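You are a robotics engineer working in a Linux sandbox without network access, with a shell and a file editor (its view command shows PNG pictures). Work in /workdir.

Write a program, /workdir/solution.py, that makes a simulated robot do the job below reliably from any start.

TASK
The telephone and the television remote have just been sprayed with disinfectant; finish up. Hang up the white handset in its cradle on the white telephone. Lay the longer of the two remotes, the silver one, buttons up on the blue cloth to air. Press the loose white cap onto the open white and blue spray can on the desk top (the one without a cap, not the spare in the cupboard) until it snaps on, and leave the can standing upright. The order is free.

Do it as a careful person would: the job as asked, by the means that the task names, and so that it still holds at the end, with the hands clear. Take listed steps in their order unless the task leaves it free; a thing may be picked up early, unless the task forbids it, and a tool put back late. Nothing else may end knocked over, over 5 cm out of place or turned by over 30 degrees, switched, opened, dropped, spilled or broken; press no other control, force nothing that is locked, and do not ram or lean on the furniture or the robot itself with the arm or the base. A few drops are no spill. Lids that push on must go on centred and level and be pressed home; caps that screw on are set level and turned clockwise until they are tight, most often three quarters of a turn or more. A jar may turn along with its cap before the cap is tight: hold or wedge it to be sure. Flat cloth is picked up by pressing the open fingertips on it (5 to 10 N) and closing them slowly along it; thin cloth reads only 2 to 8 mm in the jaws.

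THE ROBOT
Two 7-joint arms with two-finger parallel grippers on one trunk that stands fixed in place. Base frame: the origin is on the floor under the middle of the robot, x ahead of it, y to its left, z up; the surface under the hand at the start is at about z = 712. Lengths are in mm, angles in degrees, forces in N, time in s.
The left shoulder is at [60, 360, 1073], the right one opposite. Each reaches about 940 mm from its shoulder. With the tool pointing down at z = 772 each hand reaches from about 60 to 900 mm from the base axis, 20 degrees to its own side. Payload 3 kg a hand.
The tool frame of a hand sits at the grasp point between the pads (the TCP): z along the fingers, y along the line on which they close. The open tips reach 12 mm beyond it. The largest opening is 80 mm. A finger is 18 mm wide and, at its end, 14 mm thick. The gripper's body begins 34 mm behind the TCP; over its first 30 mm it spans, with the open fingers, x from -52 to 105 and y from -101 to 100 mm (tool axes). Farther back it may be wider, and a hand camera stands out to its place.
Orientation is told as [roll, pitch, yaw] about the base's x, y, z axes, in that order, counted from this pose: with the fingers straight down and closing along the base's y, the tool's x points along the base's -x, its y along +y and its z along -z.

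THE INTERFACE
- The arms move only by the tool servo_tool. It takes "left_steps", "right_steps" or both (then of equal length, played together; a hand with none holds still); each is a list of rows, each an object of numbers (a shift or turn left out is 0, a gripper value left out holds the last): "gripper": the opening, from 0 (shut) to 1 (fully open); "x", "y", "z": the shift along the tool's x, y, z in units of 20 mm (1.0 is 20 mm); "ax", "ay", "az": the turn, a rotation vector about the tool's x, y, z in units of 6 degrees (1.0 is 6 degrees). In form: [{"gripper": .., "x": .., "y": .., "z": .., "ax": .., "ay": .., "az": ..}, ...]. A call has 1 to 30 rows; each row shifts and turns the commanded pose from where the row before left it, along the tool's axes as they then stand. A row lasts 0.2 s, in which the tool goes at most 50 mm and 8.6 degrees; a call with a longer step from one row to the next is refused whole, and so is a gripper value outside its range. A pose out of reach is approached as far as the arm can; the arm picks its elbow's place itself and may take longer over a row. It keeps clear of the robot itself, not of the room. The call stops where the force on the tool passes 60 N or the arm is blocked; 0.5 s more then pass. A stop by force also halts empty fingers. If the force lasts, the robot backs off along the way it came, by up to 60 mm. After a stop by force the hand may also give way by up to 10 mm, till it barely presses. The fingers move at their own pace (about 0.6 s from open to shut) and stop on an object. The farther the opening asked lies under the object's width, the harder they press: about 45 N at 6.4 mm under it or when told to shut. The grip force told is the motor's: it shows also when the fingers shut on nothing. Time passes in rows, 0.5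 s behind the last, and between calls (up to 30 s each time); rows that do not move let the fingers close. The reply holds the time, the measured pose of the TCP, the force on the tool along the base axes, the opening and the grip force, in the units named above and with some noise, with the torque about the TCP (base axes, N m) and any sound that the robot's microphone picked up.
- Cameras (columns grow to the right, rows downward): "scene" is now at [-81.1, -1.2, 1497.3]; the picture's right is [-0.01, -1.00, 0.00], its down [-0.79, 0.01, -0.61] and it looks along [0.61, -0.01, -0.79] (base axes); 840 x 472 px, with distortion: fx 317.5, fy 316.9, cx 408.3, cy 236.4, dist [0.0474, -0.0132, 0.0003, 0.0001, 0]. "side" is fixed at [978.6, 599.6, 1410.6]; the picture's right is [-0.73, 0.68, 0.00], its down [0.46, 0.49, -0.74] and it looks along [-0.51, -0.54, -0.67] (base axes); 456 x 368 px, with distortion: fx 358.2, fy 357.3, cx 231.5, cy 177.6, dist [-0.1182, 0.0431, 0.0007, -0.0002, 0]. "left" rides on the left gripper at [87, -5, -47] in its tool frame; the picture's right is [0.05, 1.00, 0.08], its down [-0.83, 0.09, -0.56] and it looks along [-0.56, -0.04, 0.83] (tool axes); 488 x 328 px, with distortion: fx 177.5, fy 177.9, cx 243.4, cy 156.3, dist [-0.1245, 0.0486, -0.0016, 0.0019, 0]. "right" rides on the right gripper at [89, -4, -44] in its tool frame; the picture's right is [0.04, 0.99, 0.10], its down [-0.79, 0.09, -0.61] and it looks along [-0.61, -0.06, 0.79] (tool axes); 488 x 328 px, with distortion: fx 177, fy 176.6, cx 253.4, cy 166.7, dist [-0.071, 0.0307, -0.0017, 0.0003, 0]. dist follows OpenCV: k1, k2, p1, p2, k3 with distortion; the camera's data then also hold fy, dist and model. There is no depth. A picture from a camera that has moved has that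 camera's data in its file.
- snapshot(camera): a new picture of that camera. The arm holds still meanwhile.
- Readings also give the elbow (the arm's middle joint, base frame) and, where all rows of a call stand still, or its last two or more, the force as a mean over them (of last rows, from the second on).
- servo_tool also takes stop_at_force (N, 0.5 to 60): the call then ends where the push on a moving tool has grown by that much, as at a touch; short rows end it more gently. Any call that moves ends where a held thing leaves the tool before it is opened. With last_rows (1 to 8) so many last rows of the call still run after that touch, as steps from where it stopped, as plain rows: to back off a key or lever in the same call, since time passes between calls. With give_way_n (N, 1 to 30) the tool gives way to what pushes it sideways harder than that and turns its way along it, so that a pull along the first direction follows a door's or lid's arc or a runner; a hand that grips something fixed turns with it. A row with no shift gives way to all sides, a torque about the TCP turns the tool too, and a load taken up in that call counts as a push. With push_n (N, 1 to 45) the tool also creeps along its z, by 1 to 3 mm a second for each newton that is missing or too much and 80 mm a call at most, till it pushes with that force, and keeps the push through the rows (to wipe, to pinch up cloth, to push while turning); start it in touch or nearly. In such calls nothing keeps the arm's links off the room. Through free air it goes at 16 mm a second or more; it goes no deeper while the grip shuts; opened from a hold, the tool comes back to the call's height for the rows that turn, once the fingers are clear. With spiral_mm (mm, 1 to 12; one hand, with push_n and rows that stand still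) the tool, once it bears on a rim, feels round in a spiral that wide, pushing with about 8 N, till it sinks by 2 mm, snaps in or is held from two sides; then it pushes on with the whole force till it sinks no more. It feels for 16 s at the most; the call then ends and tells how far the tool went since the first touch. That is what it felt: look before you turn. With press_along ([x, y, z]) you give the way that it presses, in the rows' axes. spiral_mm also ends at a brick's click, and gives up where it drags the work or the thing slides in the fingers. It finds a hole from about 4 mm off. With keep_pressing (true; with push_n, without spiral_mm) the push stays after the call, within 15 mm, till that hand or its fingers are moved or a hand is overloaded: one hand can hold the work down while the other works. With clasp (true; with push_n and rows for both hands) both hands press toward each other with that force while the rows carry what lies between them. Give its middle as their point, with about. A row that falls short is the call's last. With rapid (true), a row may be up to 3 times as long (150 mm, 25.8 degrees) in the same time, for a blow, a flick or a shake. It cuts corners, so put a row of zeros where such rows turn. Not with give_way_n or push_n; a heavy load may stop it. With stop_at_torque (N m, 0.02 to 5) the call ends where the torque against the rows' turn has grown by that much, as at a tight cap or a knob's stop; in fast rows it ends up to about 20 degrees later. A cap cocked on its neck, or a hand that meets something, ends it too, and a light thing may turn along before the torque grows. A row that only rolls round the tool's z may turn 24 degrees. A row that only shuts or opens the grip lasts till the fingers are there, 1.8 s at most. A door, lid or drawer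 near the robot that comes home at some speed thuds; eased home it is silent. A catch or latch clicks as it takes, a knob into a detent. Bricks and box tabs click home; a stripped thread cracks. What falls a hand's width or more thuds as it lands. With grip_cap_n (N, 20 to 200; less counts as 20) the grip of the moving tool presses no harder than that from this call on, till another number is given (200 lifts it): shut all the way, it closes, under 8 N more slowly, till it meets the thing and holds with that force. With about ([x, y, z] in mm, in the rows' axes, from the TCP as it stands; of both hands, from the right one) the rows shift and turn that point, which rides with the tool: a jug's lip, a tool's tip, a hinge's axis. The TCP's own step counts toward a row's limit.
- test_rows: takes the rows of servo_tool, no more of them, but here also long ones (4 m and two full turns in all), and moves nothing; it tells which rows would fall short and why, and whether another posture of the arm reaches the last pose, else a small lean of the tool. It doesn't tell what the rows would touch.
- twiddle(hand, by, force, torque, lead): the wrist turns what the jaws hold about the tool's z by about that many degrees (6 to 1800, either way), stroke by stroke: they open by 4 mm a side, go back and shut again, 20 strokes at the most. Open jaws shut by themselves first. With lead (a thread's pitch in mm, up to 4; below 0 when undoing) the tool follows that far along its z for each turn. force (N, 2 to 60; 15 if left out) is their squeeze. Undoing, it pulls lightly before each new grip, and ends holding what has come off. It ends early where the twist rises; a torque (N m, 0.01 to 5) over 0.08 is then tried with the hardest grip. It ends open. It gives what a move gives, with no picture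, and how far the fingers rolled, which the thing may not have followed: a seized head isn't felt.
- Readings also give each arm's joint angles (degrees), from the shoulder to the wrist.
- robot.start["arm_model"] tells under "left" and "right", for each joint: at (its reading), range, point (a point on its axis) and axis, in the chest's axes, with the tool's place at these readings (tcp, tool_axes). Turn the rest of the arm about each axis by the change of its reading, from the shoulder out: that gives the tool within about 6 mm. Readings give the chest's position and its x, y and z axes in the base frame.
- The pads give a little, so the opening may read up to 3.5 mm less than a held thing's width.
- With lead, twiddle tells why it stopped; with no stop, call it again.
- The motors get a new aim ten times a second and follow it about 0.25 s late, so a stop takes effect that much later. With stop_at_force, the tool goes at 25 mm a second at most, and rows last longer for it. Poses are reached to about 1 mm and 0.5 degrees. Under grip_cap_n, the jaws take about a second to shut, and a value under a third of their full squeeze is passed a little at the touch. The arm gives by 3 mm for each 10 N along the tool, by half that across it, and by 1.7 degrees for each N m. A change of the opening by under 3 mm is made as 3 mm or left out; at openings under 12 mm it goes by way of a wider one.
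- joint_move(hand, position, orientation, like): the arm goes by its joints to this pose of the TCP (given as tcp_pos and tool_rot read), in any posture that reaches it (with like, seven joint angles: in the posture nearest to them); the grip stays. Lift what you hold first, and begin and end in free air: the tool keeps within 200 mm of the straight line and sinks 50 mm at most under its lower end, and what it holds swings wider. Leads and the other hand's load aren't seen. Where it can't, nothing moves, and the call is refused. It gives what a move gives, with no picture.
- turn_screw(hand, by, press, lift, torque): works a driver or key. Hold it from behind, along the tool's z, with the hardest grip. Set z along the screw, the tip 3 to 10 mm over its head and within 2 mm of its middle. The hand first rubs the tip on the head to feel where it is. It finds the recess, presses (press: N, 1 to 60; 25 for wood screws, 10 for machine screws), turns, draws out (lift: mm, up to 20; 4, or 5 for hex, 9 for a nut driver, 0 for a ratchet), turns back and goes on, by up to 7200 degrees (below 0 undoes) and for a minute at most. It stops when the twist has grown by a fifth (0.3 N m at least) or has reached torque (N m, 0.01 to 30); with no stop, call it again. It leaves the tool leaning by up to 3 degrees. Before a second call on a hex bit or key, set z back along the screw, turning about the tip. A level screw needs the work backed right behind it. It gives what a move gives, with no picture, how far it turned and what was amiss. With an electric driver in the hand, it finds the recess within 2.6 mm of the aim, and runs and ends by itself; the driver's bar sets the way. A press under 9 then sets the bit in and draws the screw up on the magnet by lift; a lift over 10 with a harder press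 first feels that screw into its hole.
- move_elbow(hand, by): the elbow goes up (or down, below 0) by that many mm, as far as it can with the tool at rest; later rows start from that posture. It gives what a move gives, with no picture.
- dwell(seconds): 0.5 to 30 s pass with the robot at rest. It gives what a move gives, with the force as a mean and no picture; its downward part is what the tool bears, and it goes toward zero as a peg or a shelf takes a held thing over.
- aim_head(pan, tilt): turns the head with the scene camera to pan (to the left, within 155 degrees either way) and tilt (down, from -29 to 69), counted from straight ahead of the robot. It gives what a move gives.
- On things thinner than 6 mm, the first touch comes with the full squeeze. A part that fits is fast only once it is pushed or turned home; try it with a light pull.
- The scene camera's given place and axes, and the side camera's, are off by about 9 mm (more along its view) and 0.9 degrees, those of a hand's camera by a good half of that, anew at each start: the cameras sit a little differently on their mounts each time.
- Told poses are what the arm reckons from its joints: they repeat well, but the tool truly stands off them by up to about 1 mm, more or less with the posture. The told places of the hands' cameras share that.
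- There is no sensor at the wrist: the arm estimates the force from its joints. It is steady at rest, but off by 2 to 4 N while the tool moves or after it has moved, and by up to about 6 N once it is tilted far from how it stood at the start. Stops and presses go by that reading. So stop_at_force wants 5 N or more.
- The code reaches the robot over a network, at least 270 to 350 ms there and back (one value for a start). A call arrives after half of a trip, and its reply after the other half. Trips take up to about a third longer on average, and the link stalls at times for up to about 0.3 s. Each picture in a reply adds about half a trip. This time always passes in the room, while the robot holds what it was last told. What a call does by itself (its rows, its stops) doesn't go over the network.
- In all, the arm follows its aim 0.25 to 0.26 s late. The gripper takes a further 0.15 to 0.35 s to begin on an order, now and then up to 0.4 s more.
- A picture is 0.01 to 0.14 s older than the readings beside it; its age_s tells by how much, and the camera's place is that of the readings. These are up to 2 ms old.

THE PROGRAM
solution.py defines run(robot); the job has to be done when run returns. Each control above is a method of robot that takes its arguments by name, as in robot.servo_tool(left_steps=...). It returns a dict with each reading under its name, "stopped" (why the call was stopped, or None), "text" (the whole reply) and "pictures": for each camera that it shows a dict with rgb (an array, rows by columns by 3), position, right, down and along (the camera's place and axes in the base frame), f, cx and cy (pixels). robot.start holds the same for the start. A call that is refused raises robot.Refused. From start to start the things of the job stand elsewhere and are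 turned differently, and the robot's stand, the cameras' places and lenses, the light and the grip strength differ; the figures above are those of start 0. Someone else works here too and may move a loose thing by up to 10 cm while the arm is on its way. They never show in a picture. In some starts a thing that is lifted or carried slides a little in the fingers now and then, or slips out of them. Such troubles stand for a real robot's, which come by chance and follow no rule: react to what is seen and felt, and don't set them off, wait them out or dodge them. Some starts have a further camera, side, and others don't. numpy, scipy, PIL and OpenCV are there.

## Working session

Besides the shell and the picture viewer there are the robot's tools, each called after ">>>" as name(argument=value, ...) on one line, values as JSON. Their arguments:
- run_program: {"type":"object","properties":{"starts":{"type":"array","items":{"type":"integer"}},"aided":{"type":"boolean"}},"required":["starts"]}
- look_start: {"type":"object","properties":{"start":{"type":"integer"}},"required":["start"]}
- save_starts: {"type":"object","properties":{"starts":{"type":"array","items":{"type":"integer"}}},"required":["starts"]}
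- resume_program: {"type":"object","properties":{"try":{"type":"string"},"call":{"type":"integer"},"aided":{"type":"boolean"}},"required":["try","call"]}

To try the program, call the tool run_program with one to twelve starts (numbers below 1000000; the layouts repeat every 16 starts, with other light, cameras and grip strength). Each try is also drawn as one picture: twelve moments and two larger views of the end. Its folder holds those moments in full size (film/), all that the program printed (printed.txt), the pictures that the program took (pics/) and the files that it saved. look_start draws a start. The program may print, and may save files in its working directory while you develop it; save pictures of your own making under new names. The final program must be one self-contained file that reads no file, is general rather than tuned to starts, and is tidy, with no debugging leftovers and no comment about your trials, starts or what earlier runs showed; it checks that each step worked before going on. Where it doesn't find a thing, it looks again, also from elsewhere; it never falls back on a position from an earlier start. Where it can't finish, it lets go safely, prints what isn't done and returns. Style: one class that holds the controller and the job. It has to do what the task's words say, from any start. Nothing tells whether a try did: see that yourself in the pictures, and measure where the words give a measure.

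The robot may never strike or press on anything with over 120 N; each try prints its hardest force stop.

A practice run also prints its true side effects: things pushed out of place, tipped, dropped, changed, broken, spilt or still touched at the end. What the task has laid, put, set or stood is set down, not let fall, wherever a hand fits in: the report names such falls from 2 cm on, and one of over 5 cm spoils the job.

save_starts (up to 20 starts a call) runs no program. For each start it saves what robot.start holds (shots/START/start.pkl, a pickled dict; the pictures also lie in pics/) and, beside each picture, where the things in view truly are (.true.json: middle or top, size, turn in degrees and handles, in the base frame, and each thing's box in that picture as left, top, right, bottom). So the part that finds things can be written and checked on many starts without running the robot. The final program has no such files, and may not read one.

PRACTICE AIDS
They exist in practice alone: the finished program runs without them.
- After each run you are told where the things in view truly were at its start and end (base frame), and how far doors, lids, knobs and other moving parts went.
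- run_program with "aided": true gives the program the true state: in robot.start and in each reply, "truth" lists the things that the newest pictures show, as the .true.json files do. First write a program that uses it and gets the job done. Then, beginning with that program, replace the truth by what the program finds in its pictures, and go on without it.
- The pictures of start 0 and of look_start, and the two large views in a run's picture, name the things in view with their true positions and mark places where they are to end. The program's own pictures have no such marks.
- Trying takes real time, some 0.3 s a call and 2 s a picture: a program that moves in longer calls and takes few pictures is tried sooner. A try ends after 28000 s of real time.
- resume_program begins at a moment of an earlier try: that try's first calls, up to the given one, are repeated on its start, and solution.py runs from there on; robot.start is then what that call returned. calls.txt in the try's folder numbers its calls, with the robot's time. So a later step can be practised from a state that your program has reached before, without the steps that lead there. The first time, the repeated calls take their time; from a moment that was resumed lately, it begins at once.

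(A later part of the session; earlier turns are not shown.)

>>> run_program(starts=[168,200])

```text
start 168: the program ran to its end; ended at 1416 s after 660 calls; force stops 0; side effects: none; picture: runs/036_start168/film.png
truly, at the start (base frame, mm): telephone handset middle [840.0, -147.0, 826.0], turned 166.0 degrees; telephone cradle top [898.0, 290.0, 838.0], turned -91.0 degrees; television remote middle [548.0, -255.0, 814.0], turned -159.0 degrees; blue screen cloth middle [573.0, 124.0, 806.0], its own corners [[659.0, 207.0, 806.0], [494.0, 209.0, 805.0], [492.0, 45.0, 805.0], [655.0, 43.0, 805.0]], 100% lying open; disinfectant spray can middle [725.0, -180.0, 892.0], turned -172.0 degrees; disinfectant spray button middle [725.0, -180.0, 993.0], slid to -0.0 (shut 0.0, open 3.0); television remote volume up button middle [489.0, -289.0, 828.0], slid to -0.0 (shut 0.0, open 2.0); television remote volume down button middle [508.0, -282.0, 828.0], slid to -0.0 (shut 0.0, open 2.0); television remote channel up button middle [481.0, -267.0, 828.0], slid to -0.0 (shut 0.0, open 2.0); television remote channel down button middle [500.0, -260.0, 828.0], slid to -0.0 (shut 0.0, open 2.0); television remote power button middle [465.0, -299.0, 828.0], slid to -0.0 (shut 0.0, open 2.0); television remote mute button middle [456.0, -275.0, 828.0], slid to -0.0 (shut 0.0, open 2.0); television remote number three button middle [523.0, -248.0, 828.0], slid to -0.0 (shut 0.0, open 2.0); black cleaner cap middle [623.0, -535.0, 980.0], turned 174.0 degrees; green fogger cap middle [651.0, -47.0, 944.0], turned -114.0 degrees; television remote last channel button middle [608.0, -232.0, 828.0], slid to -0.0 (shut 0.0, open 2.0)
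truly, at the end (base frame, mm): telephone handset middle [899.0, 290.0, 862.0], turned -92.0 degrees; telephone cradle top [898.0, 290.0, 838.0], turned -91.0 degrees; television remote middle [573.0, 123.0, 820.0], turned 150.0 degrees; blue screen cloth middle [573.0, 124.0, 805.0], its own corners [[659.0, 207.0, 806.0], [494.0, 209.0, 805.0], [492.0, 46.0, 805.0], [656.0, 43.0, 805.0]], 100% lying open; disinfectant spray can middle [723.0, -182.0, 892.0], turned -171.0 degrees; black cleaner cap middle [623.0, -535.0, 980.0], turned 174.0 degrees; black screen cleaner can middle [623.0, -535.0, 884.0], turned 174.0 degrees; keyboard tick key middle [363.0, -709.0, 730.0], slid to -0.0 (shut 0.0, open 4.0); keyboard tab key middle [342.0, -713.0, 729.0], slid to -0.0 (shut 0.0, open 4.0); keyboard esc key middle [390.0, -710.0, 732.0], slid to -0.0 (shut 0.0, open 4.0); keyboard caps key middle [322.0, -714.0, 727.0], slid to -0.0 (shut 0.0, open 4.0); keyboard one key middle [362.0, -729.0, 730.0], slid to -0.0 (shut 0.0, open 4.0); keyboard shift key middle [301.0, -718.0, 726.0], slid to -0.0 (shut 0.0, open 4.0); keyboard control key middle [281.0, -706.0, 724.0], slid to -0.0 (shut 0.0, open 4.0); keyboard q key middle [341.0, -738.0, 729.0], slid to -0.0 (shut 0.0, open 4.0); keyboard a key middle [320.0, -742.0, 727.0], slid to -0.0 (shut 0.0, open 4.0)
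truly, parts that move: disinfectant spray button slides from 0 (shut) to 3 (open) mm: -0 at the start, -0 to -0 on the way, -0 at the end; television remote volume up button slides from 0 (shut) to 2 (open) mm: -0 at the start, -0 to -0 on the way, -0 at the end; television remote volume down button slides from 0 (shut) to 2 (open) mm: -0 at the start, -0 to -0 on the way, -0 at the end; television remote channel up button slides from 0 (shut) to 2 (open) mm: -0 at the start, -0 to -0 on the way, -0 at the end; television remote channel down button slides from 0 (shut) to 2 (open) mm: -0 at the start, -0 to -0 on the way, -0 at the end; television remote power button slides from 0 (shut) to 2 (open) mm: -0 at the start, -0 to -0 on the way, -0 at the end; television remote mute button slides from 0 (shut) to 2 (open) mm: -0 at the start, -0 to -0 on the way, -0 at the end; television remote number three button slides from 0 (shut) to 2 (open) mm: -0 at the start, -0 to -0 on the way, -0 at the end
Trouble: the handset slipped out of the fingers
Trouble: the left hand met something on its way
Trouble: the handset slipped out of the fingers
Trouble: the handset slipped out of the fingers
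Trouble: the remote slipped out of the fingers
All done.

start 200: the program ran to its end; ended at 1166 s after 551 calls; force stops 0; side effects: none; picture: runs/036_start200/film.png
truly, at the start (base frame, mm): telephone handset middle [840.0, -147.0, 826.0], turned 166.0 degrees; telephone cradle top [897.0, 290.0, 838.0], turned -91.0 degrees; television remote middle [548.0, -255.0, 814.0], turned -159.0 degrees; blue screen cloth middle [573.0, 124.0, 806.0], its own corners [[659.0, 208.0, 806.0], [494.0, 210.0, 805.0], [492.0, 46.0, 805.0], [655.0, 44.0, 805.0]], 100% lying open; disinfectant spray can middle [725.0, -180.0, 892.0], turned -172.0 degrees; disinfectant spray button middle [725.0, -180.0, 993.0], slid to -0.0 (shut 0.0, open 3.0); green fogger cap middle [651.0, -47.0, 944.0], turned -114.0 degrees; black cleaner cap middle [623.0, -534.0, 980.0], turned 174.0 degrees; television remote number seven button middle [572.0, -261.0, 828.0], slid to -0.0 (shut 0.0, open 2.0); television remote number zero button middle [586.0, -240.0, 828.0], slid to -0.0 (shut 0.0, open 2.0); television remote last channel button middle [608.0, -232.0, 828.0], slid to -0.0 (shut 0.0, open 2.0); television remote number eight button middle [567.0, -247.0, 828.0], slid to -0.0 (shut 0.0, open 2.0); television remote number four button middle [553.0, -268.0, 828.0], slid to -0.0 (shut 0.0, open 2.0); television remote number five button middle [548.0, -255.0, 828.0], slid to -0.0 (shut 0.0, open 2.0); television remote number nine button middle [562.0, -233.0, 828.0], slid to -0.0 (shut 0.0, open 2.0); television remote number one button middle [534.0, -276.0, 828.0], slid to -0.0 (shut 0.0, open 2.0)
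truly, at the end (base frame, mm): telephone handset middle [896.0, 289.0, 862.0], turned -91.0 degrees; telephone cradle top [897.0, 290.0, 838.0], turned -91.0 degrees; television remote middle [577.0, 122.0, 820.0], turned 149.0 degrees; blue screen cloth middle [573.0, 124.0, 805.0], its own corners [[659.0, 207.0, 806.0], [494.0, 209.0, 805.0], [492.0, 46.0, 805.0], [655.0, 44.0, 805.0]], 100% lying open; disinfectant spray can middle [726.0, -180.0, 892.0], turned -172.0 degrees; black cleaner cap middle [623.0, -534.0, 980.0], turned 174.0 degrees; black screen cleaner can middle [623.0, -534.0, 884.0], turned 174.0 degrees; keyboard tick key middle [363.0, -709.0, 730.0], slid to -0.0 (shut 0.0, open 4.0); keyboard esc key middle [390.0, -710.0, 732.0], slid to -0.0 (shut 0.0, open 4.0); keyboard tab key middle [343.0, -712.0, 729.0], slid to -0.0 (shut 0.0, open 4.0); keyboard caps key middle [322.0, -714.0, 727.0], slid to -0.0 (shut 0.0, open 4.0); keyboard one key middle [362.0, -729.0, 730.0], slid to -0.0 (shut 0.0, open 4.0); keyboard shift key middle [301.0, -718.0, 726.0], slid to -0.0 (shut 0.0, open 4.0); keyboard control key middle [282.0, -706.0, 724.0], slid to -0.0 (shut 0.0, open 4.0); keyboard q key middle [341.0, -738.0, 729.0], slid to -0.0 (shut 0.0, open 4.0); keyboard a key middle [320.0, -742.0, 727.0], slid to -0.0 (shut 0.0, open 4.0)
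truly, parts that move: disinfectant spray button slides from 0 (shut) to 3 (open) mm: -0 at the start, -0 to -0 on the way, -0 at the end; television remote number seven button slides from 0 (shut) to 2 (open) mm: -0 at the start, -0 to -0 on the way, -0 at the end; television remote number zero button slides from 0 (shut) to 2 (open) mm: -0 at the start, -0 to -0 on the way, -0 at the end; television remote last channel button slides from 0 (shut) to 2 (open) mm: -0 at the start, -0 to -0 on the way, -0 at the end; television remote number eight button slides from 0 (shut) to 2 (open) mm: -0 at the start, -0 to -0 on the way, -0 at the end; television remote number four button slides from 0 (shut) to 2 (open) mm: -0 at the start, -0 to -0 on the way, -0 at the end; television remote number five button slides from 0 (shut) to 2 (open) mm: -0 at the start, -0 to -0 on the way, -0 at the end; television remote number nine button slides from 0 (shut) to 2 (open) mm: -0 at the start, -0 to -0 on the way, -0 at the end
Trouble: the can is no longer where it was
Trouble: the can is no longer where it was
Trouble: the can is no longer where it was
All done.
```

```bash
cd /workdir; cat runs/036_start200/debug.txt | head -150; cat runs/036_start200/printed.txt
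```

```text
find handset [([839.1, -150.6, 801.7], 0, 0.63, 0.63), ([558.5, -249.2, 801.1], 0, 0.23, 0.61), ([905.4, 297.1, 801.4], 0, 0.25, 0.49)]
find phone [([871.9, 267.0, 801.2], 0, 0.32, 0.64), ([934.6, 251.7, 802.6], 0, 0.27, 0.67), ([791.3, -469.6, 801.5], 0, 0.28, 0.58)]
find cap [([512.9, -31.1, 801.5], 0, 0.89, 0.66), ([718.0, -181.5, 801.9], 0, 0.27, 0.43), ([820.9, -226.8, 801.7], 0, 0.24, 0.45)]
find handset [([839.5, -150.8, 801.4], 1, 0.63, 0.7), ([839.5, -150.8, 801.4], 1, 0.63, 0.67), ([839.5, -150.8, 801.4], 1, 0.63, 0.67)]
find cap [([512.8, -31.3, 801.6], 1, 0.88, 0.85), ([513.0, -31.0, 801.6], 0, 0.86, 0.85), ([513.6, -53.7, 821.2], 79, 0.52, 0.85)]
find remote [([546.1, -255.9, 801.9], 0, 0.7, 0.68), ([544.8, -253.9, 803.2], 8, 0.73, 0.68), ([544.8, -253.9, 803.2], 8, 0.73, 0.68)]
find phone [([896.8, 239.2, 800.8], 0, 0.87, 0.9), ([782.0, -364.4, 801.5], 0, 0.17, 0.54), ([783.4, -461.0, 801.9], 0, 0.15, 0.67)]
find can [([724.5, -181.5, 802.2], 0, 0.55, 0.31), ([565.4, 135.9, 801.7], 0, 0.03, 0.12), ([892.6, -89.7, 801.7], 0, 0.01, 0.22)]
bearings 801.7 1.136 {'green can': [648.0, -48.0, 802.0], 'can': [724.0, -181.0, 802.0]}
plan handset - right slid cost 179 at [65. 26. 62.] None [156.   0. -20.] [176.   0. -20.] to [779.  29. 802.] -84 0 None 677 703
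plan handset - right slid cost 185 at [68. 24. 62.] None [116. -15. -20.] [156. -15. -20.] to [749.  29. 802.] -64 0 None 662 711
plan handset - right slid cost 222 at [71. 25. 63.] None [156.   0. -40.] [176.   0. -40.] to [809. -91. 802.] -84 0 None 651 689
in place? 116.3 handset [ -59.  -439.9  -35.7] 0.6 set() None
follow 131.4 handset [ 839.8 -150.5  801.4] [0.3 0.3 0. ] -104.5 lean 0.6 0.99 139
follow 139.0 handset [ 839.9 -150.7  801.4] [ 0.1 -0.2  0. ] -104.3 lean 0.6 0.97 193
follow 143.9 handset [ 839.7 -150.2  801.4] [-0.1  0.5  0. ] -104.3 lean 0.6 0.76 206
pressed along [ 1.1 -0.9 10.4] [-1.7, -3.1, 9.5]
missed right 160.6 [-1.9  2.2  5.5] [-0.  -0.2  0.1] [ 843. -160.  904.]
follow 188.6 handset [816.4 -89.1 801.7] [7.  1.6 0. ] -91.0 lean 0.2 0.87 426
in place? 188.6 handset [ -82.  -378.3  -35.4] 0.2 set() None
plan handset - left set cost 91 at [-35.  -1.  40.] 44 [ 83.  31. -12.] [-187.   31.  -12.] to [898. 289. 837.] -1 0 phone 711 628
plan handset - left set cost 100 at [-43.   0.  35.] 48 [ 83.  31. -12.] [-187.   31.  -12.] to [898. 289. 837.] -1 0 phone 709 620
plan handset - left set cost 116 at [-43.   0.  35.] 48 [ 84.  25. -11.] [-186.   25.  -11.] to [898. 289. 837.] -1 0 phone 713 636
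plan handset - left slid cost 120 at [-35.  -1.  40.] 44 [ 83.  31. -12.] [ 83.  31. -12.] to [756.  31. 802.] -91 0 None 711 613
in place? 198.1 handset [ -82.  -378.3  -35.4] 0.2 set() None
follow 214.1 handset [817.2 -88.1 801.7] [0.8 1.1 0. ] -91.0 lean 0.2 0.98 132
follow 222.7 handset [816.7 -88.4 801.7] [-0.5 -0.3  0. ] -91.0 lean 0.2 0.51 256
follow 227.7 handset [816.8 -85.3 801.7] [0.1 3.  0. ] -90.7 lean 0.2 0.75 294
take handset 45.5 44.5 50.3 [0.3 0.1 0. ]
dragged [ 0.8 -1.7 -0. ] [-0.7, -2.7, 8.5]
follow 280.9 handset [754.4  13.6 801.4] [ -2.9 -15.5  -0.2] -92.1 lean 0.7 0.94 429
in place? 280.9 handset [-144.1 -275.6  -35.6] 0.7 set() None
plan handset - left set cost 40 at [-43.   0.  35.] 48 [-92.   0.   0.] [-1.  0.  0.] to [898. 289. 837.] -1 0 phone 672 710
in place? 288.4 handset [-144.1 -275.6  -35.6] 0.7 set() None
follow 306.9 handset [754.1  12.8 801.4] [-0.2 -0.8  0. ] -92.2 lean 0.7 0.98 147
follow 315.4 handset [754.9  12.2 801.4] [ 0.7 -0.6  0. ] -92.2 lean 0.7 0.94 221
follow 320.3 handset [755.   12.  801.4] [ 0.2 -0.3  0. ] -92.2 lean 0.7 0.93 255
take handset 46.7 47.6 49.6 [-0.2  0.1  0.4]
carry 341.4 150 [0.6, 1.4, -0.7]
run-up (-150, 60, 0) 219 [0.9, 1.4, -2.0]
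load 346.0 [0.  0.4 0. ] [-0.   0.2  0.3] 0.87 0.86
load 355.0 [ 6.2 -0.1  4. ] [ 0.   4.1 -0.3] 0.75 0.72
load 366.8 [0.3 0.2 0.1] [-0.   0.4 -0.2] 0.68 0.67
follow 366.8 phone [898.5 240.1 800.7] [1.6 0.9 0. ] -1.1 lean 0.0 0.92 161
load 372.4 [-0.1  0.2 -0.8] [ 0.1 -0.3  0.1] 0.68 0.66
heard 380.4 click
touch 380.4 handset True [ 0.4 -0.4  1.6] [0.0, -0.2, 1.5]
put 381.8 handset [-0.2 -0.4  1.8] [-0.7, 0.3, 5.5]
eased [860.3 289.9 874.4] [-0.5, 0.2, 3.3]
follow 416.5 handset [897.8 288.2 838.7] [-2.2 -1.4 -0.3] -1.2 lean 0.7 0.64 472
find handset [([897.8, 288.3, 839.0], 1, 0.65, 0.43), ([893.2, 199.6, 822.4], 94, 0.46, 0.45), ([893.2, 199.6, 822.4], 94, 0.46, 0.45)]
follow 416.5 phone [897.3 239.7 801.5] [-1.2 -0.4  0.8] -1.5 lean 0.9 0.9 397
in place? 416.5 handset [-1.4 -1.4  0.8] 0.7 {'handset'} None
plan cap - right set cost 11 at [ 0.  0. 29.] 61 [21.  0.  0.] [60.  0.  0.] to [ 724. -181.  960.] 40 0 can 473 613
in place? 429.2 cap [-211.7  150.2 -158.5] 0.7 {'handset'} None
follow 438.1 cap [511.6 -31.3 801.6] [-1.2  0.   0. ] 0.7 lean 0.7 1.0 50
follow 447.0 cap [512.  -30.8 801.6] [0.3 0.5 0. ] 0.8 lean 0.7 1.0 95
follow 451.9 cap [511.8 -30.5 801.6] [-0.1  0.3  0. ] 0.9 lean 0.7 0.92 143
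take cap 61.2 60.8 49.9 [ 0.5 -0.2  0.2]
carry 474.2 265 [0.3, -0.7, 1.6]
load 474.2 [-1.3  0.9 -0.7] [ 0.  -0.4 -0. ] 0.93 0.92
load 477.2 [-0.4 -0.3  0. ] [-0. -0. -0.] 0.92 0.91
follow 477.2 dome [ 724.3 -180.4  802.3] [-0.2  1.1  0. ] 0.1 lean 0.0 0.54 46
load 482.0 [ 0.7  0.2 -0.2] [-0.   0.7 -0. ] 0.94 0.94
follow 482.0 dome [ 726.5 -180.2  802.3] [2.  1.2 0. ] 0.1 lean 0.0 0.52 52
TROUBLE 486.2 the can is no longer where it was
carry 497.5 309 [1.0, 0.0, 1.8]
load 497.5 [-0.2  0.3 -0. ] [ 0. -0.  0.] 0.95 0.95
load 509.7 [ 0.2 -0.2  0. ] [ 0.   0.1 -0. ] 0.98 0.98
load 513.3 [-0.4  0.2  0. ] [ 0. -0.  0.] 0.96 0.96
touch 519.1 cap True [-0.2  0.5  0.7] [0.0, 0.4, -0.1]
put 520.5 cap [-0.1  0.6  0.6] [0.8, 0.0, 6.1]
missed right 545.9 [ 3.3 -0.9  2.5] [-0.2 -0.1  0.3] [ 537.  -47. 1092.]
follow 564.1 cap [511.3 -31.8 802.8] [-0.5 -1.9  0.7] 1.2 lean 0.5 1.0 160
follow 588.4 can [ 723.4 -181.9  801.8] [-1.1 -0.4 -0.5] 0.1 lean 0.3 0.65 210
in place? 588.4 cap [-212.1  150.1 -156.8] 0.5 {'handset'} None
plan cap - right set cost 21 at [ 0.  0. 29.] 61 [1. 0. 0.] [60.  0.  0.] to [ 723. -182.  960.] 60 0 can 471 611
in place? 595.0 cap [-212.1  150.1 -156.8] 0.5 {'handset'} None
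follow 604.0 cap [510.9 -31.5 802.8] [-0.4  0.3  0. ] 1.1 lean 0.5 1.0 50
follow 612.7 cap [511.2 -31.1 802.8] [0.3 0.5 0. ] 1.2 lean 0.5 1.0 95
follow 617.5 cap [511.6 -30.7 802.8] [0.3 0.4 0. ] 1.2 lean 0.5 0.84 142
take cap 60.6 60.8 50.4 [ 0.3  0.4 -0.7]
carry 640.1 264 [0.3, -0.3, -0.2]
load 640.1 [-1.   0.8  1.2] [0.  0.9 0. ] 0.91 0.91
load 643.5 [-0.  -0.   0.1] [ 0.  -0.1  0.1] 0.91 0.91
follow 643.5 dome [ 723.7 -181.   801.8] [0.3 0.9 0. ] 0.1 lean 0.3 0.52 44
load 648.2 [-0.   0.1 -0.5] [-0.  -0.1  0.1] 0.92 0.92
follow 648.2 dome [ 726.1 -180.6  801.8] [2.8 1.3 0. ] -0.2 lean 0.3 0.53 48
TROUBLE 652.8 the can is no longer where it was
carry 664.0 311 [-0.5, -1.3, 0.4]
load 664.0 [-0.1 -0.2  0.2] [0.  0.4 0. ] 0.86 0.86
load 676.4 [ 0.2 -0.1  0.5] [ 0.  -0.9  0.1] 1.0 1.0
load 680.1 [-0.4  0.3  0.2] [-0.  -0.1  0.1] 1.0 1.0
touch 686.1 cap True [ 0.4  0.4 -1.2] [1.2, -1.5, 0.6]
put 687.5 cap [ 0.7  0.9 -1.1] [1.6, -1.5, 5.2]
missed right 692.8 [ 0.6 -1.1  4. ] [0. 0. 0.] [511. -31. 873.]
follow 731.0 cap [511.6 -31.4 802.6] [-0.6 -1.6  0.9] 1.2 lean 0.6 0.99 159
follow 755.3 can [ 723.3 -182.1  801.8] [-0.1 -0.2 -0. ] 0.1 lean 0.4 0.67 211
in place? 755.3 cap [-211.7  150.7 -157. ] 0.6 {'handset'} None
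plan cap - right set cost 31 at [ 0.  0. 29.] 61 [-19.   0.   0.] [60.  0.  0.] to [ 723. -182.  960.] 80 0 can 472 611
in place? 764.1 cap [-211.7  150.7 -157. ] 0.6 {'handset'} None
follow 779.4 cap [511.3 -30.9 802.6] [-0.3  0.5  0. ] 1.2 lean 0.6 1.0 50
follow 788.3 cap [511.9 -30.4 802.6] [0.6 0.5 0. ] 1.4 lean 0.6 1.0 95
follow 793.2 cap [512.1 -30.2 802.6] [0.2 0.2 0. ] 1.4 lean 0.6 0.95 143
take cap 61.5 60.8 49.6 [-0.1  0.1  0.2]
carry 815.5 264 [-0.2, -0.1, 0.0]
load 815.5 [-0.   1.1  0.8] [-0.   0.4 -0.1] 0.91 0.9
load 818.9 [-0.2  0.  -0.1] [-0.  -0.3 -0.1] 0.91 0.9
follow 818.9 dome [ 723.5 -180.9  801.8] [0.2 1.1 0. ] 0.2 lean 0.4 0.53 42
load 823.6 [ 0.4 -0.3 -0.5] [ 0.   0.2 -0.1] 0.93 0.93
follow 823.6 dome [ 725.6 -181.   801.8] [2.3 1.1 0. ] 0.4 lean 0.4 0.55 49
TROUBLE 827.8 the can is no longer where it was
carry 839.2 309 [0.5, -1.0, -0.4]
load 839.2 [-0.7 -0.   0.2] [-0.   0.2 -0.1] 0.87 0.87
load 851.7 [ 0.4 -0.2  0.3] [ 0.  -0.1 -0. ] 1.0 1.0
load 855.3 [-0.1 -0.1 -0.1] [ 0.  -0.2 -0. ] 0.99 0.99
touch 861.1 cap True [-0.3  0.2 -0.7] [0.7, -0.9, 2.0]
put 862.5 cap [ 0.1  0.4 -0.7] [0.6, -1.7, 6.4]
follow 903.5 cap [511.2 -31.1 802.7] [-0.9 -1.4  0.8] 1.7 lean 0.6 1.0 159
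follow 927.7 can [ 723.1 -182.   801.5] [-0.2  0.1 -0.3] 0.0 lean 0.4 0.66 214
in place? 927.7 cap [-211.8  150.9 -156.6] 0.6 {'handset'} None
plan cap - right set cost 42 at [-0. -0. 29.] 61 [ 42. -12.   0.] [ 60. -12.   0.] to [ 723. -182.  959.] 20 0 can 433 579
in place? 934.5 cap [-211.8  150.9 -156.6] 0.6 {'handset'} None
follow 950.4 cap [511.1 -31.1 802.7] [-0.1  0.   0. ] 1.8 lean 0.6 1.0 58
follow 959.3 cap [510.9 -30.9 802.7] [-0.3  0.2  0. ] 2.1 lean 0.6 1.0 105
follow 964.3 cap [511.  -30.3 802.7] [0.1 0.6 0. ] 2.1 lean 0.6 0.86 147
take cap 61.5 60.8 49.7 [-0.2 -0.7 -0.2]
carry 986.5 264 [-0.8, -1.4, 0.6]
load 986.5 [-0.2  1.1  0.8] [ 0.   0.4 -0.1] 0.9 0.89
load 989.9 [ 0.2 -0.5 -0.1] [0.  0.3 0. ] 0.9 0.9
follow 989.9 dome [ 723.6 -181.2  801.5] [0.5 0.8 0. ] 0.0 lean 0.4 0.65 63
load 994.0 [ 0.2  0.4 -0. ] [ 0.  -0.2 -0. ] 0.87 0.87
touch 1002.9 cap True [0.7 0.7 1.6] [-0.3, -0.7, 3.0]
put 1004.4 cap [0.8 0.8 1.5] [-1.6, -0.9, 7.8]
press 14 [ 724.8 -181.4  990.5] [-1.3, -1.7, 13.1]
heard 1007.3 snap
press 20 [ 725.2 -181.2  989.6] [-1.3, -0.1, 19.2]
eased [ 725.1 -181.4  989.6] [-1.3, -0.9, 5.2]
follow 1038.5 cap [ 725.1 -180.3  959.9] [ 0.5 -0.   0.2] 19.9 lean 0.5 0.71 276
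follow 1038.5 can [ 723.9 -181.6  801.5] [ 0.3 -0.4 -0. ] -0.1 lean 0.2 0.68 53
in place? 1038.5 cap [1.3 1.3 0.6] 0.5 {'handset', 'cap'} None
plan remote - right set cost 1 at [ 0.  0. 17.] 53 [21.  0.  0.] [-32.   0.   0.] to [575. 122. 807.] -32 0 cloth 412 619
follow 1060.9 remote [ 546.1 -255.9  801.9] [ 0. -0.  0.] 21.2 lean 0.0 0.66 121
follow 1070.2 remote [ 546.8 -254.1  801.9] [0.7 1.8 0. ] 19.7 lean 0.0 0.62 198
follow 1075.1 remote [ 544.8 -255.   801.9] [-2. -1.  0.] 19.7 lean 0.0 0.63 235
take remote 52.8 52.8 50.1 [-0.1  1.1 -0.1]
carry 1098.5 216 [-1.1, -1.4, -0.3]
load 1098.5 [2.2 0.4 2.2] [ 0.   3.  -0.3] 0.78 0.78
load 1107.7 [ 0.   0.3 -0.1] [-0.   0.   0.1] 0.88 0.88
load 1112.0 [-0.3 -0.2 -0. ] [-0. -0. -0.] 0.87 0.86
Trouble: the can is no longer where it was
Trouble: the can is no longer where it was
Trouble: the can is no longer where it was
All done.
```

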